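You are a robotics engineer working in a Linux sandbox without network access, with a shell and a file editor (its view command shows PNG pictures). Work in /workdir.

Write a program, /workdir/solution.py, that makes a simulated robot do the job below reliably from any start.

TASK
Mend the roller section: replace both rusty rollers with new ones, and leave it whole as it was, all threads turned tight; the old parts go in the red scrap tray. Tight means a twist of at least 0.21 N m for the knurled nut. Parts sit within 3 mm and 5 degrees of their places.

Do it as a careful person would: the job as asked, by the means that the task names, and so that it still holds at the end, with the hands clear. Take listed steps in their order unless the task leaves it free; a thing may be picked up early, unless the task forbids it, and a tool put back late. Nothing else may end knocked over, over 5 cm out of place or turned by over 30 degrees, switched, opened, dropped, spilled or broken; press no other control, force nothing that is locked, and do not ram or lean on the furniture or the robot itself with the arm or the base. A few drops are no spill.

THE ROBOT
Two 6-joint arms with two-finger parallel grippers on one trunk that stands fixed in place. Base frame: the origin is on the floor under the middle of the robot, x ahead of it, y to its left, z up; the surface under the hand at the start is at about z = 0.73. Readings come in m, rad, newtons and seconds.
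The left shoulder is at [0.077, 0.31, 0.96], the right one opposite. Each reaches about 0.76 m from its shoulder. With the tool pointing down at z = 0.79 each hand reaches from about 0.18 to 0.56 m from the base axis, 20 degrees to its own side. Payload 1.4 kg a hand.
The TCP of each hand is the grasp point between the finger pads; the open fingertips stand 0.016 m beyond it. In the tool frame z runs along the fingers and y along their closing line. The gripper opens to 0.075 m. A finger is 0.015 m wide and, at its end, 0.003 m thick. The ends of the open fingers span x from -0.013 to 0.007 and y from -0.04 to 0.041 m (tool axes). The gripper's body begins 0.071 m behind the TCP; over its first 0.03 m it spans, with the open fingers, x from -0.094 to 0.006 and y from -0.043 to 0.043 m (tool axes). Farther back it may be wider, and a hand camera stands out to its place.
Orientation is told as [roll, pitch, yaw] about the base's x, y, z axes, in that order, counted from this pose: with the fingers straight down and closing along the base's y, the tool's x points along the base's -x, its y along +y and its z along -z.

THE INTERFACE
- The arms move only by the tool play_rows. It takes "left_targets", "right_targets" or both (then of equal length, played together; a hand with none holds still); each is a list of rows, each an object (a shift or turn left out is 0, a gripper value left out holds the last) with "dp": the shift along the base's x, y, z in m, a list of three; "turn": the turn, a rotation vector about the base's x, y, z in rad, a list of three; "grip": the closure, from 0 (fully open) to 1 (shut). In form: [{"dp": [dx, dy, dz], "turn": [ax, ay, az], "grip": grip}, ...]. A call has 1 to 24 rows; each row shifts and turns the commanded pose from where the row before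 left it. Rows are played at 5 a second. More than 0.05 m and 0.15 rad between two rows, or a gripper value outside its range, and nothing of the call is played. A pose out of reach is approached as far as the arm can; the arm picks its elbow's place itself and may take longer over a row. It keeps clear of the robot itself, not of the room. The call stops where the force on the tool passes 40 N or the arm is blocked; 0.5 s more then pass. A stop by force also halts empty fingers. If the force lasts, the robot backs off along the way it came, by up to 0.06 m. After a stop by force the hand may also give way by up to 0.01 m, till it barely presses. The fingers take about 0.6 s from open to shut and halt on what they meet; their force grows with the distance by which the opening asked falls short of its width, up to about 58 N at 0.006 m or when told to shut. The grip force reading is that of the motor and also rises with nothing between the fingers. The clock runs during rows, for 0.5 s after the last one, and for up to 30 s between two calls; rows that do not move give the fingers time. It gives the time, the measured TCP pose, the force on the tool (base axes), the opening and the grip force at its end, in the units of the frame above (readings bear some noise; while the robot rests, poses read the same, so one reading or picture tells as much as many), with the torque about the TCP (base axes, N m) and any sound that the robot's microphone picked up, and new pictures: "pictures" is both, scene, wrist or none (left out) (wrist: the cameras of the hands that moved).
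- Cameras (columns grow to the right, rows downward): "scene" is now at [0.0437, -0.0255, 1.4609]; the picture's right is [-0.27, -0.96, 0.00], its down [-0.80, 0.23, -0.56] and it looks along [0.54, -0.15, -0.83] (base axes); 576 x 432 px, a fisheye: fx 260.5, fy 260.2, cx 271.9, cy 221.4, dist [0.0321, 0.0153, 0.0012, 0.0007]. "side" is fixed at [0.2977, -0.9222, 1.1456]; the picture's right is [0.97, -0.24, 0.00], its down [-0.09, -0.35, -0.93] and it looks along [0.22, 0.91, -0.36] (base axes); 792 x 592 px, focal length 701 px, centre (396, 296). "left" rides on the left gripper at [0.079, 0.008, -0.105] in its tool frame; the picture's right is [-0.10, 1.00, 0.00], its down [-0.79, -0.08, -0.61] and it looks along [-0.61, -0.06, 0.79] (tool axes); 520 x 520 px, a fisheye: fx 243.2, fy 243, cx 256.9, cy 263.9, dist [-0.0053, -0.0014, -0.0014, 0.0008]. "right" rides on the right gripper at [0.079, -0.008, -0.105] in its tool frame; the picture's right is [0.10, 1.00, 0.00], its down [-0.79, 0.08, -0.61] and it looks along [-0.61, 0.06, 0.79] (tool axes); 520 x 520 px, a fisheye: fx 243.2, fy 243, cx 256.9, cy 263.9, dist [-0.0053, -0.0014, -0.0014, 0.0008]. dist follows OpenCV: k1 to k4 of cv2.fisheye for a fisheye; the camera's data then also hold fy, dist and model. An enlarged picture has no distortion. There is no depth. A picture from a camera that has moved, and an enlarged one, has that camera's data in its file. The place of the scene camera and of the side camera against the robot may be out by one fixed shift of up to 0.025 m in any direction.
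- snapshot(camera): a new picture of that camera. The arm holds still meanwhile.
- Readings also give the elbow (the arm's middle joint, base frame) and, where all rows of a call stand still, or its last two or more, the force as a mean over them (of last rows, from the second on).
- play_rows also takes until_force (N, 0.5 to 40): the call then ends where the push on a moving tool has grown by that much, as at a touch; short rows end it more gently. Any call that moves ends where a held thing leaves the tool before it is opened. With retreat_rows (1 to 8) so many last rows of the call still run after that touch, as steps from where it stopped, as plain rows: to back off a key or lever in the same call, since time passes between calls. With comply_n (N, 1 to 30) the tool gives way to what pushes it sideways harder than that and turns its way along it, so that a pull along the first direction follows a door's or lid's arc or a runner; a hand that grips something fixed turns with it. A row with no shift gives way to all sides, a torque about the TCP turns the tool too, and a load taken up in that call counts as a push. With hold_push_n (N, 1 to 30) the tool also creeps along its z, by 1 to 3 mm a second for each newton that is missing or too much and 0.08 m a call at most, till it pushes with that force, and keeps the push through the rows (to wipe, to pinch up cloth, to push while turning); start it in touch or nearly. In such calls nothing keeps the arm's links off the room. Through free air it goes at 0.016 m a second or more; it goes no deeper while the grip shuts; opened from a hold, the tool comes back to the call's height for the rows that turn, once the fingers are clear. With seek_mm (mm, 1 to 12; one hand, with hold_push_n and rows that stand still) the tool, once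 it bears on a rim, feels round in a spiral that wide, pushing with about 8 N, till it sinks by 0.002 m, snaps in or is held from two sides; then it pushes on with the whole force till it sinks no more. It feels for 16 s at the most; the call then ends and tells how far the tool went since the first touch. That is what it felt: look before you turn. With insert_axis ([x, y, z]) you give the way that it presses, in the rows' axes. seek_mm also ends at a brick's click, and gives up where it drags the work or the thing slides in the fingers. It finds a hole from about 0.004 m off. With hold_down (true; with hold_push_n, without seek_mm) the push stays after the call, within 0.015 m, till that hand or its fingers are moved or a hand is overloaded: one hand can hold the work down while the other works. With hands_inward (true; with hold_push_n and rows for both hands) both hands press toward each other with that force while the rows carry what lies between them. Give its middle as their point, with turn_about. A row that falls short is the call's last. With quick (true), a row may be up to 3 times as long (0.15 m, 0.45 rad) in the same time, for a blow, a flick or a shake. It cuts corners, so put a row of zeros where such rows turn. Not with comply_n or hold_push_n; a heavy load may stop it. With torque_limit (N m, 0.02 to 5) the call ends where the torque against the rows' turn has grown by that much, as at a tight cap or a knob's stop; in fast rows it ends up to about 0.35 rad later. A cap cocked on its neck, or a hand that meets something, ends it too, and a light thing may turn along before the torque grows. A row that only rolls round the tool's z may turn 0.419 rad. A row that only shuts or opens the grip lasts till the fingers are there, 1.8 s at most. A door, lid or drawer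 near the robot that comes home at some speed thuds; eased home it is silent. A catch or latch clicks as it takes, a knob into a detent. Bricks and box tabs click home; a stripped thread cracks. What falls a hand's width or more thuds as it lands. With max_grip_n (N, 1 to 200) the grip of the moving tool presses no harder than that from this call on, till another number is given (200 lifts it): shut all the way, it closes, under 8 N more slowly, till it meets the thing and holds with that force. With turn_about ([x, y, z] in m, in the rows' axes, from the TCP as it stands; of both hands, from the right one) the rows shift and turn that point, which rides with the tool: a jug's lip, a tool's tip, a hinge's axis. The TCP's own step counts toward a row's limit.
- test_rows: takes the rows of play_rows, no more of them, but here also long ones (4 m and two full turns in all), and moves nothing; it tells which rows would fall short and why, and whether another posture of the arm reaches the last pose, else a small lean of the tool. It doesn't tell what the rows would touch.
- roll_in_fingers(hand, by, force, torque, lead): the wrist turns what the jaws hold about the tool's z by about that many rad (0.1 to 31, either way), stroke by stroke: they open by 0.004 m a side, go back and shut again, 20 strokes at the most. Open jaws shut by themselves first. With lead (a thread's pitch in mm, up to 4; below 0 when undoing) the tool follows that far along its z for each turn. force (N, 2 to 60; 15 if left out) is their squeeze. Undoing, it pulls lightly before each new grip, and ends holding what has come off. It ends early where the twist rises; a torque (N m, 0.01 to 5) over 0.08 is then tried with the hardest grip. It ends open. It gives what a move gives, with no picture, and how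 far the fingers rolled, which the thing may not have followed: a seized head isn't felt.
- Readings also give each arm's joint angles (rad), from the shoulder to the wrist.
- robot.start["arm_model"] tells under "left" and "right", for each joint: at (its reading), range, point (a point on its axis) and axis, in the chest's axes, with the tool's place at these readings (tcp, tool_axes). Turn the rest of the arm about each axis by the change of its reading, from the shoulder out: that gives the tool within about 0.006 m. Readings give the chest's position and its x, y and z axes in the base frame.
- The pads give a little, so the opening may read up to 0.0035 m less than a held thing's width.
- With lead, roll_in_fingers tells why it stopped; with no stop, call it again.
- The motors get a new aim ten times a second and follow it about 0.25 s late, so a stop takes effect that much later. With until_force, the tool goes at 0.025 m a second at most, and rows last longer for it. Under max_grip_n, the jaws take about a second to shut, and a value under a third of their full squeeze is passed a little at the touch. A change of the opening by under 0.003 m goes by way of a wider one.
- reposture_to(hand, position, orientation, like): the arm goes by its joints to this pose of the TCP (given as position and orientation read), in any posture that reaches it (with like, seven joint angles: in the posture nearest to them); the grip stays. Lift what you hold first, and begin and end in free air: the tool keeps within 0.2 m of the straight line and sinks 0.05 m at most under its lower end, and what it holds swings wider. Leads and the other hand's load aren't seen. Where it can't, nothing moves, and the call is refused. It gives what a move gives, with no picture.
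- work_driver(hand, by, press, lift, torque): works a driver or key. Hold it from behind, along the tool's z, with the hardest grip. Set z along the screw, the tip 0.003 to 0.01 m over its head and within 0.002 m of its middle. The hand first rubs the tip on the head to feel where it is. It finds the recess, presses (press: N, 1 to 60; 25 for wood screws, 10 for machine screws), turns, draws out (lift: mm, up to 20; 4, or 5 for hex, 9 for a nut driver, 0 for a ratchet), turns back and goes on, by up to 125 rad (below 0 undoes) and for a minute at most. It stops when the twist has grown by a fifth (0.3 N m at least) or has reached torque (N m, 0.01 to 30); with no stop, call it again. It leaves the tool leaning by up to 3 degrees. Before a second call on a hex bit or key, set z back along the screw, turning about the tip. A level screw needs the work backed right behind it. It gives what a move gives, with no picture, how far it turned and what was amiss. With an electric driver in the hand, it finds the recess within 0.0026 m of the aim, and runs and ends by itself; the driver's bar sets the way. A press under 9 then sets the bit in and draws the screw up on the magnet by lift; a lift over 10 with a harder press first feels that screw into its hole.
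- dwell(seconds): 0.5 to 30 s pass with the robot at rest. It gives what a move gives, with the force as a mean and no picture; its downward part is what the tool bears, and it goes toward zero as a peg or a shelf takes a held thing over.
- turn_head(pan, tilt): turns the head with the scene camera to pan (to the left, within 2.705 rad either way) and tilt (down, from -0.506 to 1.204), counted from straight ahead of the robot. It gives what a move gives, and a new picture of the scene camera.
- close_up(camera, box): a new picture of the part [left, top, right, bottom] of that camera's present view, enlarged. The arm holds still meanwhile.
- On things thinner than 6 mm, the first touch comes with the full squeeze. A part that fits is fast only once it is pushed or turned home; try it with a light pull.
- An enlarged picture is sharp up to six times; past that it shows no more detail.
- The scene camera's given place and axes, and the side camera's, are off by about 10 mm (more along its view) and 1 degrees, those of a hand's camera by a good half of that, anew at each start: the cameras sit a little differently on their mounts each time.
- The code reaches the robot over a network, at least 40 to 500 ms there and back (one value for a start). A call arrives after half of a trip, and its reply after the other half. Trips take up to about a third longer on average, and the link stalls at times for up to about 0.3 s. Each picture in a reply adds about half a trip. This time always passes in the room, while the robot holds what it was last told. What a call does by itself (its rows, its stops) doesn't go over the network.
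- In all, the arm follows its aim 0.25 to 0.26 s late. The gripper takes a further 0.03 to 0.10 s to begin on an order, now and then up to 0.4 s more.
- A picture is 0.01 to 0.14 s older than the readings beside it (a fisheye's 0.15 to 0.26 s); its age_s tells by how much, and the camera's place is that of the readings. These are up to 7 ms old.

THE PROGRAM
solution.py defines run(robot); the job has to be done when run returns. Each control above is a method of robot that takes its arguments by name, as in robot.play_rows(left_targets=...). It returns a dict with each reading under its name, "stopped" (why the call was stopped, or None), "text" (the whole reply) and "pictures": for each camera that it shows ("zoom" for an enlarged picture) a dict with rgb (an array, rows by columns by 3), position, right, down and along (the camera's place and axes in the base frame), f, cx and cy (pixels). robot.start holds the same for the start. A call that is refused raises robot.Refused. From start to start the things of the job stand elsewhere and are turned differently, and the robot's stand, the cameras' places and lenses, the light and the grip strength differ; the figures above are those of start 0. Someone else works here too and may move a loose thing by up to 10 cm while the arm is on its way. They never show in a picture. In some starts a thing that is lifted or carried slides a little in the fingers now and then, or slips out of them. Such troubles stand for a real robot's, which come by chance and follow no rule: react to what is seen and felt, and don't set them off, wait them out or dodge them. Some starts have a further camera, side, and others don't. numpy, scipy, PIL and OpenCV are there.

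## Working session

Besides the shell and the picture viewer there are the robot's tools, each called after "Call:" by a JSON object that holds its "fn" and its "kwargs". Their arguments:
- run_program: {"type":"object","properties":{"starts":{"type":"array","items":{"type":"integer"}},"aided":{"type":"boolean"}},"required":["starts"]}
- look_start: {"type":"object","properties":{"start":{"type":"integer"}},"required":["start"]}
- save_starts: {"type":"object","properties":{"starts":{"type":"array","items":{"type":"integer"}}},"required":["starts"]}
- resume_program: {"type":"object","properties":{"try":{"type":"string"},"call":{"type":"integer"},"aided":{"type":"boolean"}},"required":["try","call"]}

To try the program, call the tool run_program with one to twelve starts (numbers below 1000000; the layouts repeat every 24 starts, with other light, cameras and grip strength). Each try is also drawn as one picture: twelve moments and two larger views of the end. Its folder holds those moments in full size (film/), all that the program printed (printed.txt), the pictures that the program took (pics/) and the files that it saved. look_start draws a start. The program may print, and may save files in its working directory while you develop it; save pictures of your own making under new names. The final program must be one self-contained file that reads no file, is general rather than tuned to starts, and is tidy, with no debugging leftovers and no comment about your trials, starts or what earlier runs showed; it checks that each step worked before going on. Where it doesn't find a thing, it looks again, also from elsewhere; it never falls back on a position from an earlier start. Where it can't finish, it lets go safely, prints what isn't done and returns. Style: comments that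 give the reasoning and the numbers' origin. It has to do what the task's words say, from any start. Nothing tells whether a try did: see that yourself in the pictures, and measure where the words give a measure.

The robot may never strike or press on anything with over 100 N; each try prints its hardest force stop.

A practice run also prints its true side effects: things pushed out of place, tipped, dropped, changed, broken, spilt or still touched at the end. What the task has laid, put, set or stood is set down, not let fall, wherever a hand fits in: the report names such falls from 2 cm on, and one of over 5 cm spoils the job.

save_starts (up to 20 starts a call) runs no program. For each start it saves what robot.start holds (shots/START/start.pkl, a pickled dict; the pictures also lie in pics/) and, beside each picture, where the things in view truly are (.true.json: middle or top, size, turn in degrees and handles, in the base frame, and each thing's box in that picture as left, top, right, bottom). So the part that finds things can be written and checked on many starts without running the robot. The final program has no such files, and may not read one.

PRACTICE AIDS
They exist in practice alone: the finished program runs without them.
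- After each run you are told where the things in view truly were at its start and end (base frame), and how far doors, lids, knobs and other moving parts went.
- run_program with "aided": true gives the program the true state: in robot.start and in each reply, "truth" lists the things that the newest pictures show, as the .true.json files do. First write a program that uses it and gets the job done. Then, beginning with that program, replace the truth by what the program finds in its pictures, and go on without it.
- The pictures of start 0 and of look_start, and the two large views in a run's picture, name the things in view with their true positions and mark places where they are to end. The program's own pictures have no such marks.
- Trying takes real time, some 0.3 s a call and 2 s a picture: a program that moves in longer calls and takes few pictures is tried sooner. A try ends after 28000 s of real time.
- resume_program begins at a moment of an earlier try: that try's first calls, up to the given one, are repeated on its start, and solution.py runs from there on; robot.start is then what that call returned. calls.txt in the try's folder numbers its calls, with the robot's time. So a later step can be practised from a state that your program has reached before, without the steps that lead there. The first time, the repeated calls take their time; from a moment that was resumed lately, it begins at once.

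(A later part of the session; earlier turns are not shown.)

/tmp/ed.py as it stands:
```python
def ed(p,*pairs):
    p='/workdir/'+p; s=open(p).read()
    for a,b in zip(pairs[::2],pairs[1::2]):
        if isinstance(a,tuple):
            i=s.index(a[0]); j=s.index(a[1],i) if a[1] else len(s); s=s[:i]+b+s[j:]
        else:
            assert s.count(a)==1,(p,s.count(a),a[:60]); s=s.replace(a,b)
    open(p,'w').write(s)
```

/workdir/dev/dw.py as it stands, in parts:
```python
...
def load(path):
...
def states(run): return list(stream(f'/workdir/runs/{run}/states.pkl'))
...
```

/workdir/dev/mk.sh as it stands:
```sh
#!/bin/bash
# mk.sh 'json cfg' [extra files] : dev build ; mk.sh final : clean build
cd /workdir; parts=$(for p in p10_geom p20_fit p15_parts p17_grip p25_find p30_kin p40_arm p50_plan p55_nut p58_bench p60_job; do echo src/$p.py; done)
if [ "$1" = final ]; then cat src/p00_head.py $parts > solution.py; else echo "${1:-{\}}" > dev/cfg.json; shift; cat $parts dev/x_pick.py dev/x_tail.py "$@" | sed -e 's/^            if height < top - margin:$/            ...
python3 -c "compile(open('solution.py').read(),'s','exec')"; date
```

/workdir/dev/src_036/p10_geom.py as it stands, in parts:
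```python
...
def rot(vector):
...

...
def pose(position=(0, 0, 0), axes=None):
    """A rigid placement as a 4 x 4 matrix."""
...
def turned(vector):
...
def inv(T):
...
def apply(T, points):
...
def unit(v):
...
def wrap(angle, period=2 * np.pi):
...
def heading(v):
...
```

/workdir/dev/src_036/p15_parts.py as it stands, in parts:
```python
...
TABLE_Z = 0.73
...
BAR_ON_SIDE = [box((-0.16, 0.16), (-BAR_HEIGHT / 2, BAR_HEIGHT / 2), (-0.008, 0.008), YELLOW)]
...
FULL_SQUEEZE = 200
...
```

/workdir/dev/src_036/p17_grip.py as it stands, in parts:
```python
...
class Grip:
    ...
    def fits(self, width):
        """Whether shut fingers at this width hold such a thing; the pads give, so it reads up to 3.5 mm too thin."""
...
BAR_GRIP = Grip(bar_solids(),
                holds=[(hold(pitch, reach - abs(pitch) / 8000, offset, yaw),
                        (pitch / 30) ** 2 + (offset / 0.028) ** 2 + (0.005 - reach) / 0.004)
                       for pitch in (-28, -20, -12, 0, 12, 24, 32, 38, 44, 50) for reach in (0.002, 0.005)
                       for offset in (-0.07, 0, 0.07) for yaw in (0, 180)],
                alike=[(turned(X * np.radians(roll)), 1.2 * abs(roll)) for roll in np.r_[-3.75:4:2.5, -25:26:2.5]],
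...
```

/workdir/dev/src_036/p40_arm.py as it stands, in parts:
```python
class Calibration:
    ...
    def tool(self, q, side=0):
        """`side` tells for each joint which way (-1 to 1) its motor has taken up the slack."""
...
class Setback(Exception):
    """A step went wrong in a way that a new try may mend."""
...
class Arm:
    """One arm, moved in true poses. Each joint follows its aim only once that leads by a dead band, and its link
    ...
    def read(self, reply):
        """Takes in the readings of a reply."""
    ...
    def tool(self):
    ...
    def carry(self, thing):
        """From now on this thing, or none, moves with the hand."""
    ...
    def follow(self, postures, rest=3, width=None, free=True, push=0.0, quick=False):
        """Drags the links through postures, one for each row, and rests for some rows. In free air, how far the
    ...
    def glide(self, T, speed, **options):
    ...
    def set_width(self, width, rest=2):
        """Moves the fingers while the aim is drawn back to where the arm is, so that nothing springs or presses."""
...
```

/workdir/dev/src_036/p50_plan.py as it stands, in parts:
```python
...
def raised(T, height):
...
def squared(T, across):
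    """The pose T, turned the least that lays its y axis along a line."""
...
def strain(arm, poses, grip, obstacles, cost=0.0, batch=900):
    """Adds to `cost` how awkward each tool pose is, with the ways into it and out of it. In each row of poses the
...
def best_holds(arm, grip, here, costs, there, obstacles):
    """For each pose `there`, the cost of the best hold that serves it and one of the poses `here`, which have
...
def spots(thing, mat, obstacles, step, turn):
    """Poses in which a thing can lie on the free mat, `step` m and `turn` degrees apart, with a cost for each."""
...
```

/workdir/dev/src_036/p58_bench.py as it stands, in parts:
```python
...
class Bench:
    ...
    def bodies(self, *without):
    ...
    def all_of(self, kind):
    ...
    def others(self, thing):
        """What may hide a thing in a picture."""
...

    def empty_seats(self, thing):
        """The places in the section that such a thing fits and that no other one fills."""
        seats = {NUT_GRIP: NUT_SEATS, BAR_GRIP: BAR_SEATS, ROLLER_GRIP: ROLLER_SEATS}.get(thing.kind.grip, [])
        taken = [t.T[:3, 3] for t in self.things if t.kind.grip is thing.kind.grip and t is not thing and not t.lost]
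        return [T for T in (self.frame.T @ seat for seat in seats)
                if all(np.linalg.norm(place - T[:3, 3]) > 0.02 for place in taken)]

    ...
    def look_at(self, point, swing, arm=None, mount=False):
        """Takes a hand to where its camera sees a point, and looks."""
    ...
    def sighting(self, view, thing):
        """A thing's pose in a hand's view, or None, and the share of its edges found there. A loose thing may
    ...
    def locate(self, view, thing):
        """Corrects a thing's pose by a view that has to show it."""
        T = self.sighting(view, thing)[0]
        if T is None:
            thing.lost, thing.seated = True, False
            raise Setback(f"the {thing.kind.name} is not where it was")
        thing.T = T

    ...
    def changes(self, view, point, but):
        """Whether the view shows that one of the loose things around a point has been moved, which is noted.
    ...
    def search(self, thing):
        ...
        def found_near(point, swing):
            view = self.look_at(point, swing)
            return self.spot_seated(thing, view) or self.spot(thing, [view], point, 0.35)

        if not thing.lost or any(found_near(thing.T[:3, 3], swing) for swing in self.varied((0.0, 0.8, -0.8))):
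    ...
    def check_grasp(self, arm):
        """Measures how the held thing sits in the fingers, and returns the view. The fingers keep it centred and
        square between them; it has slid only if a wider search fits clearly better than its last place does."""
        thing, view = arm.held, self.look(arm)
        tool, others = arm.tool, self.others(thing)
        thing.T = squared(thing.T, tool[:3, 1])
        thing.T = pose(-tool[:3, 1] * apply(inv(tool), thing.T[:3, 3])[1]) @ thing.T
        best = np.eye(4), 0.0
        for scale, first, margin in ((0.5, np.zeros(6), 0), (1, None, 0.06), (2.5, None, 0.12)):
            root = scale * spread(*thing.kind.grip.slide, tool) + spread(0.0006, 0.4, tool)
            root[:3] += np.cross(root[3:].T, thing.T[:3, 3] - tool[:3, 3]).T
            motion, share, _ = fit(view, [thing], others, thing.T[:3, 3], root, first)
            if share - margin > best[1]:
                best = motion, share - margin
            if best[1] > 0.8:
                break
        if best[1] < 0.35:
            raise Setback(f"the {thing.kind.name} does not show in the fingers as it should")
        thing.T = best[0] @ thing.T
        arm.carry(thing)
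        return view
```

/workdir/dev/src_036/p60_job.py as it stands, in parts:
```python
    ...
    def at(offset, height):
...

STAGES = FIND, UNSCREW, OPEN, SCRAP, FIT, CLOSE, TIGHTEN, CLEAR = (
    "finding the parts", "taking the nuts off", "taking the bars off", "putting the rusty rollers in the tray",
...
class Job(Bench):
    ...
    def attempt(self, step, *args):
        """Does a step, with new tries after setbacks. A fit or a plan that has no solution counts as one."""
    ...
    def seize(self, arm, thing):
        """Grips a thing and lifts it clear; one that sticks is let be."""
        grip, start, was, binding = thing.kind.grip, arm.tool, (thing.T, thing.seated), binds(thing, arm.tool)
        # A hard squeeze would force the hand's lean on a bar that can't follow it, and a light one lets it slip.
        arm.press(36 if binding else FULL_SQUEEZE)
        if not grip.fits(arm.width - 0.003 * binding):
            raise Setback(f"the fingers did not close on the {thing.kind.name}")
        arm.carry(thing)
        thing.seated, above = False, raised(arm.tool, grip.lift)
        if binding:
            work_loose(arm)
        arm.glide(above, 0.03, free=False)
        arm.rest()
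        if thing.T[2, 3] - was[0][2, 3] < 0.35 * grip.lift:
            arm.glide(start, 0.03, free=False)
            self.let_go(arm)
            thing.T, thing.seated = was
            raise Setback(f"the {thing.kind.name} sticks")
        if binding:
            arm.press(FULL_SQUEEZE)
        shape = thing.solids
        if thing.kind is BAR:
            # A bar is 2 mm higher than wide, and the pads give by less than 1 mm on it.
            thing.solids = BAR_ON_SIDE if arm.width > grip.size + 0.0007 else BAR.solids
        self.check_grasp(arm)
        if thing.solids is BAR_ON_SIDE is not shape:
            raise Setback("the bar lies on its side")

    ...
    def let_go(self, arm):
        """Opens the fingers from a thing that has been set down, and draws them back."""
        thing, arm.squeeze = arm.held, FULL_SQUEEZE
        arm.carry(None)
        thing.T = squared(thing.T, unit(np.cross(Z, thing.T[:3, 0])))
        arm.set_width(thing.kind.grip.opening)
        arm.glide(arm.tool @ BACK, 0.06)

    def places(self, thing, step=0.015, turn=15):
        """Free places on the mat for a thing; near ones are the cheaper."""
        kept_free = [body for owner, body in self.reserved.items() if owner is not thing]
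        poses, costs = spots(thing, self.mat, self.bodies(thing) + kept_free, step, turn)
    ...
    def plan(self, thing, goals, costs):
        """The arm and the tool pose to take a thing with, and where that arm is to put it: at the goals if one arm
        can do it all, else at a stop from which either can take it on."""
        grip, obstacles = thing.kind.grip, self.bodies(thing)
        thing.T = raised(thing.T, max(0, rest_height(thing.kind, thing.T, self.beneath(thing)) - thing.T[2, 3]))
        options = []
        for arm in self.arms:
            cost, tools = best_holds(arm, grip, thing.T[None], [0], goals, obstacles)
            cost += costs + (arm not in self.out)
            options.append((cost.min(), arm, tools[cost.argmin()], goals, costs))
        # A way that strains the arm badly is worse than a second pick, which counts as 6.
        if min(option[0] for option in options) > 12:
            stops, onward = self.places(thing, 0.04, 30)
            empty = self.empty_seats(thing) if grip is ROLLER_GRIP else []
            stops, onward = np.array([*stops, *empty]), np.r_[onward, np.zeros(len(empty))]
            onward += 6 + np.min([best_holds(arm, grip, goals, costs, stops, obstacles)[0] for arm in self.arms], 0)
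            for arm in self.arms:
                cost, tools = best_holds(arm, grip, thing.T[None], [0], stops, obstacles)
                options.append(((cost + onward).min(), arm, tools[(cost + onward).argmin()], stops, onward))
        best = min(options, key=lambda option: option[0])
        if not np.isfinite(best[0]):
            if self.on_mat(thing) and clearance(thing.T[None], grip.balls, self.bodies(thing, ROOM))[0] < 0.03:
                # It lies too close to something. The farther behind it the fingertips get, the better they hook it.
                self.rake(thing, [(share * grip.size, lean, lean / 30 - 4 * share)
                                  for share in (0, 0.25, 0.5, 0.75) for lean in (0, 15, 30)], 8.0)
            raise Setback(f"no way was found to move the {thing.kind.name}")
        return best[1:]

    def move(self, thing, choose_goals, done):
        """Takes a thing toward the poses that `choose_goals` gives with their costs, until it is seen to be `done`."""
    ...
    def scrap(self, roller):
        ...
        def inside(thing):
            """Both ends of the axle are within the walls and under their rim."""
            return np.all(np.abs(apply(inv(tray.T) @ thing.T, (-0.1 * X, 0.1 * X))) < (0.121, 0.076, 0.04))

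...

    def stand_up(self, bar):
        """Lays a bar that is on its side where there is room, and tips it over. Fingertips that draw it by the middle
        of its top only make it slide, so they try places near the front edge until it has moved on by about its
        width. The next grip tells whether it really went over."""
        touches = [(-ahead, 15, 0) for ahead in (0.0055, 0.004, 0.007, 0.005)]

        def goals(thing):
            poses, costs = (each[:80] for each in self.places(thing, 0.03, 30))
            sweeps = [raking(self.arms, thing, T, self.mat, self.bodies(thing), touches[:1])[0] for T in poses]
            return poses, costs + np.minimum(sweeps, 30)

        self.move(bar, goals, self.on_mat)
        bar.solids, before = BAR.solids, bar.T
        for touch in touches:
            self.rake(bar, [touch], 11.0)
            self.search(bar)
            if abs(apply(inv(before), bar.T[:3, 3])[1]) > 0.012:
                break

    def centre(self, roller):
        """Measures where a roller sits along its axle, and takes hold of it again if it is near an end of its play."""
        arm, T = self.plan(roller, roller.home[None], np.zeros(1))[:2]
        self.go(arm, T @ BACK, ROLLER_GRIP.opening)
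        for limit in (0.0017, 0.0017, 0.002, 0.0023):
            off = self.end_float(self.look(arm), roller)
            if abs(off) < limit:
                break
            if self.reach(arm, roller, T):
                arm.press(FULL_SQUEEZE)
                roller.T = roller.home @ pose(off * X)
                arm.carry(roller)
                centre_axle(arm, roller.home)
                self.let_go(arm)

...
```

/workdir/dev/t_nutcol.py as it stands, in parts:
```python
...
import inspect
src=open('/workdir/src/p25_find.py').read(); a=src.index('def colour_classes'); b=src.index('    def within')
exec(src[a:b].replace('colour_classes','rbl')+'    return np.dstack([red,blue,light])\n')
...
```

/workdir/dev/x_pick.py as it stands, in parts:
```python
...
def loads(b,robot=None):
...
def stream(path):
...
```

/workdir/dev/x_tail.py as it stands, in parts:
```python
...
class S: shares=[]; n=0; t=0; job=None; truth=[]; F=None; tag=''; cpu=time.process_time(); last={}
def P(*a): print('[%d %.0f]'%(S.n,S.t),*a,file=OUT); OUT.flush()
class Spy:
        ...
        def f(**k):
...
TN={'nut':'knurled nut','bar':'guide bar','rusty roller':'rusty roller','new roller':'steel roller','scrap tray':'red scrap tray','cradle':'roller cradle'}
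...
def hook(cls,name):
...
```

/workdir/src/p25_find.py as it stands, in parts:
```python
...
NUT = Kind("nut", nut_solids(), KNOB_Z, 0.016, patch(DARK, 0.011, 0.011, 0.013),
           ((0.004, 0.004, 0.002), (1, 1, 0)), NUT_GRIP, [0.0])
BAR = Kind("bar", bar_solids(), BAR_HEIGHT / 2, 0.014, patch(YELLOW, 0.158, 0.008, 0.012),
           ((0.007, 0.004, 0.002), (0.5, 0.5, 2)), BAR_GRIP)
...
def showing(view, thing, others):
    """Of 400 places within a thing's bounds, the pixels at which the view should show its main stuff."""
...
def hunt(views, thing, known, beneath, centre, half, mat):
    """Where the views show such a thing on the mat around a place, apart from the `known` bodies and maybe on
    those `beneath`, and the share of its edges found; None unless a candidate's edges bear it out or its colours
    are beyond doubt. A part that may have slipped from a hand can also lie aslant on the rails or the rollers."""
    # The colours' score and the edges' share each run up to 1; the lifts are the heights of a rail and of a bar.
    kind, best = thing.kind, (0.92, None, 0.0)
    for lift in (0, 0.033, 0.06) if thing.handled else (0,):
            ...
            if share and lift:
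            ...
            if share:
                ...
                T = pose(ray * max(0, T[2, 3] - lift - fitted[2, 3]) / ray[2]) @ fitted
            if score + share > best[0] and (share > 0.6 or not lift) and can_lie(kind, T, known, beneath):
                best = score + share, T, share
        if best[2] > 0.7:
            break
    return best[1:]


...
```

```bash
cd /workdir && python3 - <<'E'
exec(open('/workdir/dev/ed.py').read())
ed('src/p25_find.py',
'''            if score + share > best[0] and''',
'''            if share and thing.handled:
                # The few edges of a part that would be mostly hidden fit by chance too easily.
                share *= min(1, 0.5 + len(showing(view, thing.at(T), known)) / 300)
            if score + share > best[0] and''')
ed('src/p58_bench.py',
'''            view = self.look_at(point, swing)
            return self.spot_seated''','''            view = self.look_at(point, swing)
            self.changes(view, point, thing)
            return self.spot_seated''',
'''        """Corrects a thing's pose by a view that has to show it."""
        T = self.sighting(view, thing)[0]
''','''        """Corrects a thing's pose by a view, which has to show it unless something stands in front of it."""
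        T = thing.T if self.hidden(view, thing) else self.sighting(view, thing)[0]
''',
'''    def empty_seats(self''','''    def hidden(self, view, thing):
        return len(showing(view, thing, self.others(thing))) < 25

    def empty_seats(self''',
'''        thing.T = pose(-tool[:3, 1] * apply(inv(tool), thing.T[:3, 3])[1]) @ thing.T
''','''        thing.T = pose(-tool[:3, 1] * apply(inv(tool), thing.T[:3, 3])[1]) @ thing.T
''',
'''        if best[1] < 0.35:
            raise Setback(f"the {thing.kind.name} does not show''','''        if best[1] < 0.35 and not self.hidden(view, thing):
            raise Setback(f"the {thing.kind.name} does not show''')
ed('src/p60_job.py',
'''        if not grip.fits(arm.width - 0.003 * binding):
''','''        if not grip.fits(arm.width - 0.003 * binding):
            thing.lost = not thing.seated
''',
'''            raise Setback(f"no way was found to move the {thing.kind.name}")''',
'''            # Or it only seems to, so it is looked for anew from elsewhere.
            thing.lost = not thing.seated
            raise Setback(f"no way was found to move the {thing.kind.name}")''',
'''"""Both ends of the axle are within the walls and under their rim."""''','''"""Both ends of the axle are under the rim and, as nearly as pictures tell, within the walls."""''',
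'(0.121, 0.076, 0.04)','(0.13, 0.08, 0.04)')
E
(python3 dev/t_hunt3.py tmp/new_1.pkl 036_start322 036_start323 036_start324 036_start333 & python3 dev/t_hunt3.py tmp/new_2.pkl 036_start325 036_start326 036_start327 036_start330; wait); python3 dev/t_cmp.py tmp/new | grep -v 'nut 7.*| e-1 sh0.00 sl-'; . dev/f.sh; W=150 f 036_start333 11 | tail -32 | head -24
```

```text
036 322 222 rusty 3 [ 19. -34.  46.] | e19 sh0.80 sl13
036 322 406 nut 7 [118. 101.  10.] | e159 sh0.35 sl-0
036 322 422 nut 7 [118. 101.  10.] | e155 sh0.67 sl-0
036 322 446 nut 7 [118. 101.  10.] | e154 sh0.70 sl1
036 323 338 new r 11 [-18. -61.  47.] | e-1 sh0.00 sl-
036 323 340 new r 11 [-18. -61.  47.] | e-1 sh0.00 sl-
036 323 342 new r 11 [-18. -61.  47.] | e17 sh0.69 sl9
036 324 228 rusty 3 [ 19. -28.  46.] | e-1 sh0.00 sl-
036 324 330 new r 11 [-46. 357.  40.] | e8 sh0.56 sl2
036 324 369 bar 5 [22.  9. 73.] | e10 sh0.73 sl3
036 325 254 new r 11 [-56. -15.  58.] | e-1 sh0.00 sl-
036 326 171 bar 5 [77. -1. 72.] | e124 sh0.71 sl0
036 326 189 rusty 1 [ -4. -69.  63.] | e-1 sh0.00 sl-
036 333 198 rusty 1 [ -30. -391.   24.] | e9 sh0.48 sl1
036 333 200 rusty 1 [ -30. -391.   24.] | e-1 sh0.00 sl-
036 333 202 rusty 1 [ -30. -391.   24.] | e26 sh0.00 sl-0
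103 good 63 so-so 5 bad 5 none 30 t 2.8
210 RAKE rusty roller [-4.8 -396.6 23. -1. -0. ] cost inf pitch 0 err [25.3 -5.2 -1. ] yaw -2.0 t 33.0
210 
210 SETBACK no way was found to move the rusty roller
214 locate scrap tray 91 [-29.4 -335.8 -0.8 0.2 -0.3] moved [-0.3 -0.5 -0.1 0.1 0. 0.1] 
214 RAKE rusty roller [-4.8 -396.6 23. -1. -0. ] cost inf pitch 0 err [25.3 -5.2 -1. ] yaw -2.0 t 33.0
214 
214 SETBACK no way was found to move the rusty roller
218 locate scrap tray 94 [-28.6 -335.8 -0.8 0.1 -0.3] moved [0.6 0.5 -0.1 -0. 0. -0.1] 
218 RAKE rusty roller [-4.8 -396.6 23. -1. -0. ] cost inf pitch 0 err [25.3 -5.2 -1. ] yaw -2.0 t 33.0
218 
218 SETBACK no way was found to move the rusty roller
222 locate scrap tray 92 [-28.5 -336.1 -0.8 -0.1 -0.3] moved [0.3 -0.2 -0. -0. 0. -0.2] 
222 RAKE rusty roller [-4.8 -396.6 23. -1. -0. ] cost inf pitch 0 err [25.3 -5.2 -1. ] yaw -2.0 t 33.0
222 
222 SETBACK no way was found to move the rusty roller
225 locate scrap tray 88 [-29.4 -335.9 -0.9 0.2 -0.3] moved [-0.8 -0.4 -0.1 0. 0. 0.3] 
225 RAKE rusty roller [-4.8 -396.6 23. -1. -0. ] cost inf pitch 0 err [25.3 -5.2 -1. ] yaw -2.0 t 33.0
225 
225 SETBACK no way was found to move the rusty roller
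229 locate scrap tray 93 [-28.5 -335.7 -0.9 0.2 -0.3] moved [0.5 0.7 0. -0. -0. -0. ] 
229 RAKE rusty roller [-4.8 -396.6 23. -1. -0. ] cost inf pitch 0 err [25.3 -5.2 -1. ] yaw -2.0 t 33.0
229 
229 SETBACK no way was found to move the rusty roller
233 locate scrap tray 90 [-28.7 -335.9 -0.9 -0. -0.3] moved [-0. -0.2 -0. -0. 0. -0.2] 
```

```bash
cd /workdir && python3 - <<'E'
exec(open('/workdir/dev/ed.py').read())
ed('src/p25_find.py',
'''            if share and thing.handled:
                # The few edges of a part that would be mostly hidden fit by chance too easily.
                share *= min(1, 0.5 + len(showing(view, thing.at(T), known)) / 300)
''','','if best[2] > 0.7:','if best[2] > 0.8:')
E
(python3 dev/t_hunt3.py tmp/n2_1.pkl 036_start322 036_start323 036_start324 036_start333 & python3 dev/t_hunt3.py tmp/n2_2.pkl 036_start325 036_start326 036_start327 036_start330; wait); python3 dev/t_cmp.py tmp/new tmp/n2 | grep -v 'nut 7.*| e-1 sh0.00 sl-'; grep -n "RAKE\|side\|INJECT" runs/036_start323/out.txt -A1 | cut -c1-230 | tail -42
```

```text
036 322 222 rusty 3 [ 19. -34.  46.] | e19 sh0.80 sl13 | e19 sh0.80 sl13
036 322 406 nut 7 [118. 101.  10.] | e159 sh0.35 sl-0 | e159 sh0.35 sl-0
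036 322 422 nut 7 [118. 101.  10.] | e155 sh0.67 sl-0 | e155 sh0.67 sl-0
036 322 446 nut 7 [118. 101.  10.] | e154 sh0.70 sl1 | e154 sh0.70 sl1
036 323 338 new r 11 [-18. -61.  47.] | e-1 sh0.00 sl- | e-1 sh0.00 sl-
036 323 340 new r 11 [-18. -61.  47.] | e-1 sh0.00 sl- | e-1 sh0.00 sl-
036 323 342 new r 11 [-18. -61.  47.] | e17 sh0.69 sl9 | e17 sh0.69 sl9
036 324 228 rusty 3 [ 19. -28.  46.] | e-1 sh0.00 sl- | e-1 sh0.00 sl-
036 324 330 new r 11 [-46. 357.  40.] | e8 sh0.56 sl2 | e8 sh0.56 sl2
036 324 369 bar 5 [22.  9. 73.] | e10 sh0.73 sl3 | e0 sh1.00 sl0
036 325 254 new r 11 [-56. -15.  58.] | e-1 sh0.00 sl- | e-1 sh0.00 sl-
036 326 171 bar 5 [77. -1. 72.] | e124 sh0.71 sl0 | e124 sh0.71 sl0
036 326 189 rusty 1 [ -4. -69.  63.] | e-1 sh0.00 sl- | e-1 sh0.00 sl-
036 333 198 rusty 1 [ -30. -391.   24.] | e9 sh0.48 sl1 | e9 sh0.48 sl1
036 333 200 rusty 1 [ -30. -391.   24.] | e-1 sh0.00 sl- | e-1 sh0.00 sl-
036 333 202 rusty 1 [ -30. -391.   24.] | e26 sh0.00 sl-0 | e26 sh0.00 sl-0
103 good 63 so-so 5 bad 5 none 30 t 2.8
103 good 64 so-so 4 bad 5 none 30 t 3.3
--
325:[609 1685]  RAKE bar [-177.7  347.6    9.9   88.1   -0.1] cost 1.9 pitch 0 err [0.3 1.6 1.9] yaw -89.9 tilt(true) 90.0
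326-[611 1693]   look l placed 0.76 [ 0.9  0.2  0.3 -0.   0.   0.1]
--
331:[617 1709]  RAKE bar [-177.8  347.2    9.7   88.1   -0. ] cost 1.9 pitch 0 err [0.2 1.2 1.7] yaw -89.9 tilt(true) 90.0
332-[619 1717]   look l placed 0.77 [ 0.4 -0.1  0.3 -0.   0.   0. ]
--
343:[635 1765] SETBACK the bar lies on its side
344-[642 1781]   look r unplaced 0.00 [0. 0. 0. 0. 0. 0.]
--
349:[648 1791]  RAKE bar [-208.6  369.7    9.8   88.2    0.4] cost 1.2 pitch -0 err [-0.6  1.7  1.8] yaw -89.8 tilt(true) 90.0
350-[653 1812]   look l placed 0.80 [ 0.5  0.2  0.3 -0.  -0.   0. ]
--
361:[670 1862] SETBACK the bar lies on its side
362-[677 1877]   look r unplaced 0.00 [0. 0. 0. 0. 0. 0.]
--
367:[683 1887]  RAKE bar [-207.1  340.1    9.8   88.3    0.4] cost 1.3 pitch -0 err [-0.1  4.1  1.8] yaw -89.7 tilt(true) 90.0
368-[688 1907]   look l placed 0.79 [ 0.3 -0.2  0.4 -0.   0.   0. ]
--
373:[694 1923]  RAKE bar [-206.6  337.     9.3   88.3   -0. ] cost 1.3 pitch 0 err [0.4 1.  1.3] yaw -89.7 tilt(true) 90.0
374-[696 1930]   look l placed 0.81 [ 0.2 -0.1  0.4 -0.  -0.   0. ]
--
379:[702 1946]  RAKE bar [-206.3  337.6    9.3   88.2   -0. ] cost 1.3 pitch 0 err [-0.3  1.6  1.3] yaw -89.8 tilt(true) 90.0
380-[704 1953]   look l placed 0.75 [ 0.3 -0.2  0.6 -0.  -0.   0. ]
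--
385:[710 1969]  RAKE bar [-206.2  337.4    9.3   88.3   -0. ] cost 1.3 pitch 0 err [-0.2  1.4  1.3] yaw -89.7 tilt(true) 90.0
386-[712 1977]   look l placed 0.80 [ 0.4  0.   0.3 -0.   0.   0. ]
--
397:[728 2028] SETBACK the bar lies on its side
398-[735 2044]   look r unplaced 0.00 [0. 0. 0. 0. 0. 0.]
--
403:[741 2054]  RAKE bar [-147.9  309.1    8.8   88.1    0.2] cost inf pitch -0 err [0.1 3.1 0.8] yaw -89.9 tilt(true) 90.0
404-[741 2054]    
405:[741 2054]  RAKE bar [-147.9  309.1    8.8   88.1    0.2] cost inf pitch -0 err [0.1 3.1 0.8] yaw -89.9 tilt(true) 90.0
406-[741 2054]    
407:[741 2054]  RAKE bar [-147.9  309.1    8.8   88.1    0.2] cost inf pitch -0 err [0.1 3.1 0.8] yaw -89.9 tilt(true) 90.0
408-[741 2054]    
409:[741 2054]  RAKE bar [-147.9  309.1    8.8   88.1    0.2] cost inf pitch -0 err [0.1 3.1 0.8] yaw -89.9 tilt(true) 90.0
410-[741 2054]    
--
417:[748 2069] SETBACK the bar lies on its side
418-[751 2074] Traceback (most recent call last):
```

```bash
cd /workdir && for f in runs/*/out.txt; do awk -v R=$f '/STEP/{s=$4" "$5" "$6} /SETBACK.*left the tool/{split(R,a,"/"); printf "%s:%s(r%s); ", a[2], s, $7}' $f; done | sed 's/_start/_/g' | fold -w 200; echo; grep -c "STEP .* \(take_off\|screw_on\)" runs/*/out.txt | awk -F: '{s+=$2} END{print s,"nut steps"}';  grep -c "STEP .* \(park\|scrap\|seat\) " runs/*/out.txt | awk -F: '{s+=$2} END{print s,"other steps"}'; grep -l "left the tool" runs/03[35]*/calls.txt; ls runs/035_start312
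```

```text
010_0:7 unscrew nut(r14); 017_1:2 calibrate cpu(r11); 019_4:2 calibrate cpu(r8); 022_10:10 park bar(r11); 024_28:8 park (r9); 024_28:8 park (r11); 024_28:8 park (r8); 024_28:8 park (r10); 024_28:8 par
k (r11); 024_28:8 park (r11); 024_52:8 park (r11); 025_28:8 park (r10); 025_28:8 park (r7); 025_28:8 park (r7); 025_28:8 park (r10); 025_28:8 park (r9); 025_52:8 park (r9); 025_52:8 park (r10); 025_52
:8 park (r11); 026_28:8 trials (r8); 026_28:8 trials (r5); 027_50:9 park bar(r13); 027_57:9 park bar(r9); 027_57:16 seat bar(r12); 027_70:13 seat new(r1); 027_70:14 seat new(r5); 028_28:8 trial (r3); 
028_28:8 trial (r17); 028_28:8 trial (r5); 028_28:9 seat (r8); 028_52:8 trial (r14); 028_52:9 seat (r11); 028_52:8 trial (r16); 028_52:8 trial (r19); 028_52:8 trial (r17); 028_70:9 park bar(r9); 028_7
4:9 park bar(r13); 028_76:8 trial (r7); 028_76:8 trial (r6); 028_76:8 trial (r6); 028_78:16 seat bar(r12); 029_106:10 tipdrop (r7); 029_117:8 roller (r12); 029_117:8 roller (r9); 029_117:8 roller (r11
); 029_148:8 far (r1); 029_148:8 far (r13); 029_148:8 far (r23); 029_148:8 far (r8); 029_148:8 far (r8); 029_148:9 far (r3); 029_148:9 far (r10); 029_148:9 far (r23); 029_148:9 far (r4); 029_97:9 roll
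er (r12); 029_97:9 roller (r12); 029_97:9 roller (r12); 029_97:9 roller (r12); 031_122:9 tip (r15); 031_122:9 tip (r9); 031_172:9 far 20(r5); 031_172:9 far 20(r5); 031_172:12 far 20(r5); 031_196:8 far
 30(r5); 031_196:9 far 20(r5); 031_196:9 far 20(r5); 031_196:9 far 20(r2); 031_196:9 far 20(r5); 031_196:9 far 20(r5); 031_196:9 far 20(r5); 031_196:9 far 20(r5); 031_220:8 far 30(r9); 031_220:9 far 2
0(r5); 031_220:9 far 20(r5); 031_220:9 far 20(r6); 031_220:9 far 20(r4); 032_240:16 seat bar(r12); 032_244:10 park bar(r5); 032_244:10 park bar(r5); 032_244:10 park bar(r5); 032_249:14 seat new(r9); 0
32_252:13 seat new(r10); 032_256:14 seat new(r10); 034_250:7 take_off nut(r14); 034_300:10 park bar(r9); 036_324:10 park bar(r11); 036_325:13 seat new(r11); 036_326:10 park bar(r8); 036_330:12 scrap r
usty(r11); 
206 nut steps
575 other steps
calls.txt
film
film.png
pics
printed.txt
solution.py
```

```bash
cd /workdir && head -c 600 runs/035_start312/calls.txt; echo; for r in runs/033* runs/035*; do echo -n "${r: -3}:$(wc -l < $r/calls.txt)/$(grep -c reposture $r/calls.txt) "; done; echo; grep -A6 "left the tool" runs/034_start250/out.txt | cut -c1-160 | head -12; grep -B3 "SETBACK.*left the tool" runs/034_start250/out.txt | cut -c1-160 | head
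```

```text
1 3.7 s play_rows
2 9.1 s play_rows
3 14.6 s play_rows
4 16.1 s turn_head
5 16.3 s close_up
6 16.5 s close_up
7 16.7 s close_up
8 17.7 s close_up
9 31.0 s play_rows
10 36.5 s play_rows
11 36.6 s snapshot
12 42.2 s play_rows
13 42.3 s snapshot
14 43.7 s play_rows
15 49.1 s play_rows
16 49.3 s snapshot
17 53.9 s play_rows
18 59.4 s play_rows
19 63.0 s play_rows
20 68.5 s play_rows
21 68.6 s snapshot
22 73.3 s play_rows
23 73.5 s snapshot
24 74.8 s play_rows
25 80.3 s play_rows
26 80.4 s snapshot
27 96.9 s play_rows
28 97.0 s snapshot
29 100.5 s play_rows
30 103.7 s play_rows
31 108.4 s play_rows
300:409/2 301:487/0 302:452/0 303:532/0 304:566/1 305:489/0 306:531/0 307:443/0 308:523/0 309:512/3 310:195/0 311:499/0 312:563/0 313:445/0 314:497/0 315:574/0 316:665/7 317:588/1 318:508/0 319:448/0 320:480/0 321:583/0 
[70 234]    ! stopped in row 14 (left hand): the held thing left the tool; the commanded pose is now the measured one [('stopped in row 14 (left hand)', 'the he
[70 234] SETBACK stopped in row 14 (left hand): the held thing left the tool; the commanded pose is now the
[70 234]  lower failed [ 91.9 277.6  55.1 -72.4  -0.9] F [2.3, 2.2, -1.7]
[77 245]  SEARCH nut
[80 252]   look l placed 0.96 [-0.3 -1.2 -0.1 -0.1  0.1  0. ]
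[80 252]  found [ 73.7 273.4  14.3 -44.1   0. ] err [-0.2  1.5  4.3] yaw 0.0 tilt(true) 0.0
[80 252] STEP 8 take_off nut cpu 37
[80 252]  turn[l lean10 win230]
[68 224]   CHANGE new roller [136.4  86.7  20.   82.3  -2.3] -> [146.3 137.3  20.   88.6   2.9] err [ 1.7  1.2 -0. ] yaw 2.6 tilt(true) 0.0
[68 224]  lower None [ 97.9 240.4  29.4  77.1  -0.1] F [1.0, -1.3, 1.2]
[70 234]    ! stopped in row 14 (left hand): the held thing left the tool; the commanded pose is now the measured one [('stopped in row 14 (left hand)', 'the he
[70 234] SETBACK stopped in row 14 (left hand): the held thing left the tool; the commanded pose is now the
```

```bash
cd /workdir && python3 - <<'E'
exec(open('/workdir/dev/ed.py').read())
ed('src/p60_job.py',
('    def stand_up(self, bar):','    def centre(self, roller):'),
'''    def stand_up(self, bar):
        """Sets a bar that is on its side down on its edge, rolled by 58 degrees: it tips over from 48 on, and the
        gripper meets the table at 65. The next grip tells whether it really went over."""
        def goals(thing):
            poses, costs = self.places(thing, 0.03, 30)
            rolls = np.array([turned(X * np.radians(roll)) for roll in (-58, 58)])
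            return (raised(poses, 0.011)[:, None] @ rolls).reshape(-1, 4, 4), np.repeat(costs, 2)

        self.move(bar, goals, lambda thing: thing.solids is BAR.solids)

''',
'''        thing, arm.squeeze = arm.held, FULL_SQUEEZE
        arm.carry(None)
        thing.T = squared(thing.T, unit(np.cross(Z, thing.T[:3, 0])))
        arm.set_width(thing.kind.grip.opening)
''','''        thing, arm.squeeze = arm.held, FULL_SQUEEZE
        if thing.solids is BAR_ON_SIDE and thing.T[2, 2] < 0.7:
            tip_off(arm)
            thing.solids = BAR.solids
        else:
            arm.carry(None)
            arm.set_width(thing.kind.grip.opening)
        thing.T = squared(thing.T, unit(np.cross(Z, thing.T[:3, 0])))
''',
'''STAGES = FIND''','''def tip_off(arm):
    """Stands a steeply rolled bar on its edge, and draws the barely opened fingers away along the table, so that it
    can only fall toward them."""
    T = raised(arm.tool, -0.005)
    arm.glide(T, 0.025, free=False, push=3.0)
    arm.carry(None)
    arm.follow([arm.posture], 2, arm.width + 0.004, free=False, push=3.0)
    arm.glide(pose(-0.025 * unit(T[:3, 2] * (1, 1, 0))) @ arm.tool, 0.025, free=False, push=2.0)


STAGES = FIND''')
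E
cat > dev/e15.py <<'E'


class Cap(Exception): pass
@hook(Arm,'play')
def _(f,s,*a):
    if S.n>CFG.get('cap',260): raise Cap()
    return f(s,*a)
CFG=json.load(open('/workdir/dev/cfg.json'))
def tr(job,t):
    if S.F is None: return '',None
    c=[x for x in S.truth if x['name']==TN[t.kind.name] and 'centre' in x]
    if not c: return '',None
    x=min(c,key=lambda x:np.linalg.norm(t.T[:3,3]-x['centre'])); return '%s yaw %.1f tilt %s'%((apply(inv(S.F),x['centre'])*1e3).round(1),np.degrees(wrap(np.radians(x['yaw'])-heading(S.F[:3,0]),np.pi)),x.get('tilt')),x.get('tilt')
_to=tip_off
def tip_off(arm):
    g=Arm.follow; o=[]; W=inv(pose(arm.held.T[:3,3]*(1,1,0)+TABLE_Z*Z,rot(Z*heading(arm.tool[:3,2])))); H=inv(arm.grasp)
    def rec(a): o.append('%s r%.0f F%s'%((apply(W@a.tool,(-0.003,0,0.016))*1e3).round(1)[::2],np.degrees(np.arcsin(a.tool[2,1])),np.round(a.reply[a.name+'_contact_force'])))
    def spy(a,*x,**k): g(a,*x,**k); rec(a)
    rec(arm); Arm.follow=spy
    try: _to(arm)
    finally: Arm.follow=g; P(' TIP reach %.1f'%(-apply(H,(-0.003,0,0.016))[2]*1e3),*o)
def extra(job):
    nut=job.all_of(NUT)[0]; bar=job.all_of(BAR)[0]; n=7
    P('STEP 7 nut'); job.attempt(job.take_off,nut); job.reserved={}
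    job.attempt(job.park,bar)
    try:
      for i in range(9):
        n+=1; P('STEP',n,'tip'); bar.solids=BAR_ON_SIDE
        def step():
            bar.solids=BAR_ON_SIDE; job.stand_up(bar)
        job.attempt(step); job.attempt(job.search,bar); P('RESULT tipped',tr(job,bar)[0],'setbacks',job.setbacks)
    except Cap: pass
@hook(Job,'seize')
def _(f,s,arm,t):
    sh=t.solids
    try: return f(s,arm,t)
    finally: t.solids=sh
E
dev/mk.sh '{"until":7,"cap":230}' dev/e15.py
```

```text
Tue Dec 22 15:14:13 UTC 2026
```

Call:
{"fn": "run_program", "kwargs": {"starts": [323,28], "aided": true}}

```text
start 323: the program ran to its end; ended at 698 s after 232 calls; force stops 0; side effects: rr bar0 is still touched; picture: runs/037_start323/film.png
truly, at the start (base frame, m): steel roller middle [0.379, 0.374, 0.75], turned -77.0 degrees; steel roller middle [0.445, -0.055, 0.774], turned -90.0 degrees; steel roller middle [0.325, 0.117, 0.75], turned -106.0 degrees; steel roller middle [0.445, -0.195, 0.774], turned -90.0 degrees; guide bar middle [0.352, -0.09, 0.789], turned -90.0 degrees; guide bar middle [0.538, -0.09, 0.789], turned -90.0 degrees; knurled nut middle [0.352, -0.09, 0.808], turned -90.0 degrees; knurled nut middle [0.538, -0.09, 0.808], turned -90.0 degrees; rusty roller middle [0.445, 0.015, 0.774], turned -90.0 degrees; rusty roller middle [0.445, -0.125, 0.774], turned -90.0 degrees; red scrap tray top [0.415, -0.425, 0.733], turned -90.0 degrees; roller cradle middle [0.415, 0.23, 0.74], turned -90.0 degrees; scrap tray middle [0.415, -0.425, 0.752], turned -90.0 degrees
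truly, at the end (base frame, m): steel roller middle [0.379, 0.374, 0.75], turned -77.0 degrees; steel roller middle [0.445, -0.055, 0.774], turned -90.0 degrees; steel roller middle [0.325, 0.117, 0.75], turned -106.0 degrees; steel roller middle [0.445, -0.195, 0.774], turned -90.0 degrees; guide bar middle [0.571, 0.277, 0.792], turned -92.0 degrees; guide bar middle [0.538, -0.09, 0.789], turned -90.0 degrees; knurled nut middle [0.246, 0.021, 0.74], turned 48.0 degrees; knurled nut middle [0.538, -0.09, 0.808], turned -90.0 degrees; rusty roller middle [0.445, 0.015, 0.774], turned -90.0 degrees; rusty roller middle [0.445, -0.125, 0.774], turned -90.0 degrees; red scrap tray top [0.415, -0.425, 0.733], turned -90.0 degrees; roller cradle middle [0.404, 0.23, 0.74], turned -85.0 degrees; leaflet middle [0.732, -0.067, 0.863], turned -91.0 degrees; scrap tray middle [0.415, -0.425, 0.752], turned -90.0 degrees; divider middle [0.435, -0.855, 0.786], turned -90.0 degrees
truly, parts that move: brown mailer right inner wall turns from 90 (shut) to 0 (open) degrees: 0 at the start, 0 to 0 on the way, 0 at the end; brown mailer right front ear turns from 90 (shut) to 0 (open) degrees: -0 at the start, -0 to -0 on the way, -0 at the end; brown mailer right wall top turns from 90 (shut) to 0 (open) degrees: 0 at the start, 0 to 0 on the way, 0 at the end

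start 28: the program ran to its end; ended at 816 s after 175 calls; force stops 0; side effects: none; picture: runs/037_start28/film.png
truly, at the start (base frame, m): steel roller middle [0.436, 0.272, 0.75], turned -73.0 degrees; steel roller middle [0.545, -0.105, 0.774], turned -90.0 degrees; steel roller middle [0.417, 0.062, 0.75], turned 93.0 degrees; steel roller middle [0.545, -0.245, 0.774], turned -90.0 degrees; guide bar middle [0.452, -0.14, 0.789], turned -90.0 degrees; guide bar middle [0.638, -0.14, 0.789], turned -90.0 degrees; knurled nut middle [0.452, -0.14, 0.808], turned -90.0 degrees; knurled nut middle [0.638, -0.14, 0.808], turned -90.0 degrees; rusty roller middle [0.545, -0.035, 0.774], turned -90.0 degrees; rusty roller middle [0.545, -0.175, 0.774], turned -90.0 degrees; red scrap tray top [0.515, -0.475, 0.733], turned -90.0 degrees; roller cradle middle [0.515, 0.18, 0.74], turned -90.0 degrees; scrap tray middle [0.515, -0.475, 0.752], turned -90.0 degrees
truly, at the end (base frame, m): steel roller middle [0.436, 0.272, 0.75], turned -73.0 degrees; steel roller middle [0.545, -0.105, 0.774], turned -90.0 degrees; steel roller middle [0.417, 0.062, 0.75], turned 93.0 degrees; steel roller middle [0.545, -0.245, 0.774], turned -90.0 degrees; guide bar middle [0.666, -0.353, 0.738], turned -93.0 degrees; guide bar middle [0.638, -0.14, 0.789], turned -90.0 degrees; knurled nut middle [0.454, -0.343, 0.74], turned -100.0 degrees; knurled nut middle [0.638, -0.14, 0.808], turned -90.0 degrees; rusty roller middle [0.545, -0.035, 0.774], turned -90.0 degrees; rusty roller middle [0.545, -0.175, 0.774], turned -90.0 degrees; red scrap tray top [0.515, -0.475, 0.733], turned -90.0 degrees; brown mailer right front ear middle [0.363,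 0.885, 0.731], turned to -0.0 degrees (shut 90.0, open 0.0); spare reflector middle [0.495, 0.685, 0.739], turned 10.0 degrees
truly, parts that move: brown mailer right inner wall turns from 90 (shut) to 0 (open) degrees: 0 at the start, 0 to 0 on the way, 0 at the end; brown mailer right front ear turns from 90 (shut) to 0 (open) degrees: -0 at the start, -0 to -0 on the way, -0 at the end; brown mailer right wall top turns from 90 (shut) to 0 (open) degrees: 0 at the start, 0 to 0 on the way, 0 at the end
GIVEUP taking the nuts off no way was found to move the bar
```

```bash
cd /workdir; for r in 323 28; do grep -h "TIP\|RESULT\|SETBACK\|plan\|lower" runs/037_start$r/out.txt | cut -c1-200 | head -48; echo; done
```

```text
[77 249]  lower True [-201.4  110.5   14.4   76.7    0.1] F [-0.3, -1.8, 8.2]
[80 252]  plan bar[r off-3 p-0 t-0]
[92 288]  lower True [-150.8  -60.9    9.4   89.8   -0.1] F [-0.6, -1.2, 9.0]
[95 292]  plan bar[l off6 p-12 t-0]
[113 376]  lower True [122.7 366.1  10.5  89.7   0.1] F [-1.3, 0.4, -2.0]
[116 381]  TIP reach -0.1 [-0.2 10.9] r57 F[-1.  0. -2.] [-0.2  9.7] r57 F[-4.  0.  5.] [ 1.6 12.1] r58 F[ 0. -0.  2.] [-17.6  17.7] r59 F[ 3. -0. -1.]
[118 384] RESULT tipped [117. 365.   8.] yaw 89.0 tilt 90 setbacks 0
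[118 384]  plan bar[l off6 p-12 t-0]
[133 430]  lower True [123.1 366.3  10.6  88.7  -0. ] F [-1.4, 0.2, -0.9]
[136 436]  TIP reach -0.7 [-0.9 10.9] r57 F[-1.  0. -1.] [0.9 8.8] r58 F[-3.  1.  4.] [ 2.2 11. ] r58 F[0. 0. 3.] [-19.4  14.5] r59 F[ 2. -2. -1.]
[138 438] RESULT tipped [120. 364.   9.] yaw 88.0 tilt 180 setbacks 0
[138 438]  plan bar[l off6 p-12 t-0]
[153 484]  lower True [122.4 366.5   9.3  88.3   0.1] F [-0.1, 0.1, -2.7]
[156 490]  TIP reach -5.2 [-4.1 12.6] r57 F[-0.  0. -3.] [-3.3  7.9] r57 F[-2. -0.  5.] [-2.6  8.6] r57 F[-0. -1.  2.] [-23.9  12.7] r58 F[ 3. -2. -2.]
[158 492] RESULT tipped [113. 365.   8.] yaw 89.0 tilt 90 setbacks 0
[158 492]  plan bar[l off6 p-12 t0]
[172 535]  lower True [125.4 366.2  13.7  88.7   0. ] F [0.3, 0.0, -1.8]
[175 540]  TIP reach 1.0 [ 0.1 13.1] r57 F[ 0.  0. -2.] [-1.2  7.9] r58 F[-2. -0.  2.] [0.1 9.3] r58 F[-1.  1.  2.] [-20.3  11.2] r58 F[ 3. -1. -1.]
[177 543] RESULT tipped [119. 365.   9.] yaw 88.0 tilt 0 setbacks 0
[177 543]  plan bar[l off6 p-12 t-0]
[193 592]  lower True [121.6 366.5   7.7  88.1  -0. ] F [0.3, -0.6, -4.4]
[196 597]  TIP reach -4.1 [-3.  10.3] r56 F[ 0. -1. -4.] [-1.9  7.2] r57 F[-3. -0.  5.] [-1.   8.5] r57 F[-0.  0.  2.] [-22.2  11.3] r58 F[ 2. -0. -2.]
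[198 600] RESULT tipped [113. 365.   8.] yaw 89.0 tilt 90 setbacks 0
[198 600]  plan bar[l off6 p-12 t0]
[212 641]  lower True [123.3 366.8  10.2  88.7   0.2] F [-0.3, -0.4, -3.2]
[215 646]  TIP reach 1.1 [0.8 9.5] r57 F[-0. -0. -3.] [2.7 7.7] r58 F[-3.  0.  5.] [4.2 9.8] r58 F[0. 0. 1.] [-18.8  11.1] r59 F[ 3. -0. -3.]
[217 649] RESULT tipped [120. 364.   9.] yaw 88.0 tilt 180 setbacks 0
[217 649]  plan bar[l off6 p-12 t-0]
[232 697]  lower failed [129.5 368.   56.6  87.   -1.1] F [-2.8, -1.0, -0.5]

[82 270]  lower True [ -90.9 -202.8   13.6  -80.1    0.1] F [-1.6, -1.4, 6.1]
[85 274]  plan bar[r off-3 p0 t0]
[100 319]  lower True [-172.6  -33.3   10.5   89.8   -0.3] F [-0.3, -0.7, 8.0]
[103 322]  plan bar[r off-6 p12 t0]
[118 388]  lower True [ 129.8 -216.1   13.8   89.6    0.1] F [-2.1, 1.3, -2.3]
[121 394]  TIP reach -2.0 [-1.7 14.6] r-57 F[-2.  1. -2.] [-3.   7.1] r-56 F[-4.  0.  3.] [-3.1  7.7] r-56 F[ 1. -0.  1.] [-25.5   8.6] r-57 F[ 4. -0. -2.]
[123 396] RESULT tipped [ 121. -213.    8.] yaw 87.0 tilt 90 setbacks 0
[123 396] SETBACK no way was found to move the bar
[129 436] SETBACK no way was found to move the bar
[135 480] SETBACK no way was found to move the bar
[139 514] SETBACK no way was found to move the bar
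[143 546] SETBACK no way was found to move the bar
[148 582] SETBACK no way was found to move the bar
[152 614] SETBACK no way was found to move the bar
[156 648] SETBACK no way was found to move the bar
[161 680] SETBACK no way was found to move the bar
[165 714] SETBACK no way was found to move the bar
[169 748] SETBACK no way was found to move the bar
[173 781] SETBACK no way was found to move the bar
```

```bash
cd /workdir && cat > tmp/t2.py <<'E'
exec(open('/workdir/dev/dw.py').read())
for run in sys.argv[1:]:
    ck=[c for c in stream(f'/workdir/runs/{run}/check.pkl')]
    if ck[-1]['step']>=15: job=loads([c for c in ck if c['step']==15][0]['job']); bar=job.things[5]
    else: job=loads([s for s in states(run) if s['n']<104][-1]['job']); bar=job.things[4]
    job.mat=loads(open(f'/workdir/runs/{run}/mat.pkl','rb').read())
    f=lambda T: (lambda A: np.r_[A[:2,3]*1e3,np.degrees(wrap(heading(A[:3,0]),np.pi))].round(0))(inv(job.frame.T)@T)
    ob=job.bodies(bar); t=time.time(); poses,costs=job.places(bar,0.04,30); print(run,len(poses),len(spots(bar,job.mat,ob,0.04,30)[0]))
    pick=np.min([best_holds(a,BAR_GRIP,bar.home[None],[0],poses,ob)[0] for a in job.arms],0); print(' t',time.time()-t)
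    for r in (52,58):
        t=time.time(); R=np.array([turned(X*np.radians(s*r)) for s in (-1,1)])
        tools=(raised(poses,0.014)[:,None,None]@R[:,None]@BAR_GRIP.holds).reshape(len(poses),-1,4,4)
        c=np.min([strain(a,tools,BAR_GRIP,ob,np.tile(BAR_GRIP.costs,2),8).min(1) for a in job.arms],0)
        tot=c+pick; print(' roll',r,np.isfinite(c).sum(),np.isfinite(pick).sum(),np.isfinite(tot).sum(),(tot<25).sum(),[(f(poses[i]),round(c[i]),round(pick[i])) for i in np.argsort(tot)[:3] if np.isfinite(tot[i])],'%.1f'%(time.time()-t))
E
python3 tmp/t2.py 037_start28 037_start323 036_start322 036_start324 036_start325 036_start326 036_start327 036_start330
```

```text
037_start28 78 78
 t 5.539602279663086
 roll 52 58 38 29 25 [(array([ 30., 483., -30.]), 2, 4), (array([ 69., 483., -30.]), 2, 4), (array([ 30., 443., -30.]), 2, 4)] 1.8
 roll 58 55 38 28 24 [(array([ 30., 483., -30.]), 3, 4), (array([ 69., 483., -30.]), 3, 4), (array([109., 445., -30.]), 3, 4)] 1.7
037_start323 145 145
 t 6.382672071456909
 roll 52 115 84 62 55 [(array([129., 462., -30.]), 2, 2), (array([128., 384., -60.]), 2, 2), (array([129., 423., -60.]), 2, 2)] 5.0
 roll 58 109 84 57 49 [(array([129., 462., -30.]), 2, 2), (array([168., 462., -30.]), 2, 2), (array([128., 384., -60.]), 3, 2)] 5.6
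036_start322 79 79
 t 3.563105344772339
 roll 52 17 26 14 9 [(array([-222., -163.,   90.]), 2, 2), (array([-193., -246.,   90.]), 2, 2), (array([-221., -219.,   90.]), 2, 2)] 1.6
 roll 58 9 26 9 9 [(array([-222., -163.,   90.]), 2, 2), (array([-193., -246.,   90.]), 3, 2), (array([-221., -219.,   90.]), 3, 2)] 1.3
036_start324 233 233
 t 3.6341657638549805
 roll 52 187 150 131 110 [(array([131., 397., -30.]), 2, 4), (array([131., 437., -30.]), 2, 4), (array([131., 476., -30.]), 2, 4)] 3.9
 roll 58 178 150 118 99 [(array([131., 437., -30.]), 2, 4), (array([131., 397., -30.]), 2, 4), (array([131., 476., -30.]), 2, 4)] 4.1
036_start325 193 230
 t 4.517736196517944
 roll 52 169 104 93 70 [(array([ -63., -551.,   -0.]), 2, 2), (array([ -24., -551.,   -0.]), 2, 2), (array([ 91., 434., -30.]), 2, 2)] 3.4
 roll 58 154 104 80 68 [(array([ 91., 474., -30.]), 2, 2), (array([ 91., 434., -30.]), 3, 2), (array([131., 395., -30.]), 3, 2)] 3.9
036_start326 196 196
 t 4.397731781005859
 roll 52 178 137 119 113 [(array([-16., 217.,   2.]), 2, 3), (array([ 137., -493.,    2.]), 2, 3), (array([ 23., 217.,   2.]), 2, 3)] 4.3
 roll 58 176 137 117 111 [(array([ 137., -493.,    2.]), 3, 3), (array([-16., 217.,   2.]), 3, 3), (array([  97., -492.,    2.]), 4, 2)] 5.1
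036_start327 181 181
 t 3.1992263793945312
 roll 52 155 88 69 52 [(array([  62., -543.,    0.]), 2, 4), (array([ 141., -543.,    0.]), 2, 4), (array([ 180., -425.,   30.]), 2, 4)] 4.2
 roll 58 148 88 63 45 [(array([ 141., -543.,    0.]), 4, 4), (array([ 140., -464.,   30.]), 4, 4), (array([ 98., 402., -90.]), 3, 5)] 4.7
036_start330 184 184
 t 5.274403095245361
 roll 52 160 127 111 71 [(array([ -79., -548.,   -0.]), 2, 11), (array([ -39., -548.,   -0.]), 2, 11), (array([   0., -548.,   -0.]), 2, 11)] 4.9
 roll 58 149 127 100 60 [(array([  79., -549.,   -0.]), 4, 11), (array([ -39., -469.,   -0.]), 5, 11), (array([ -78., -469.,   -0.]), 5, 11)] 4.9
```

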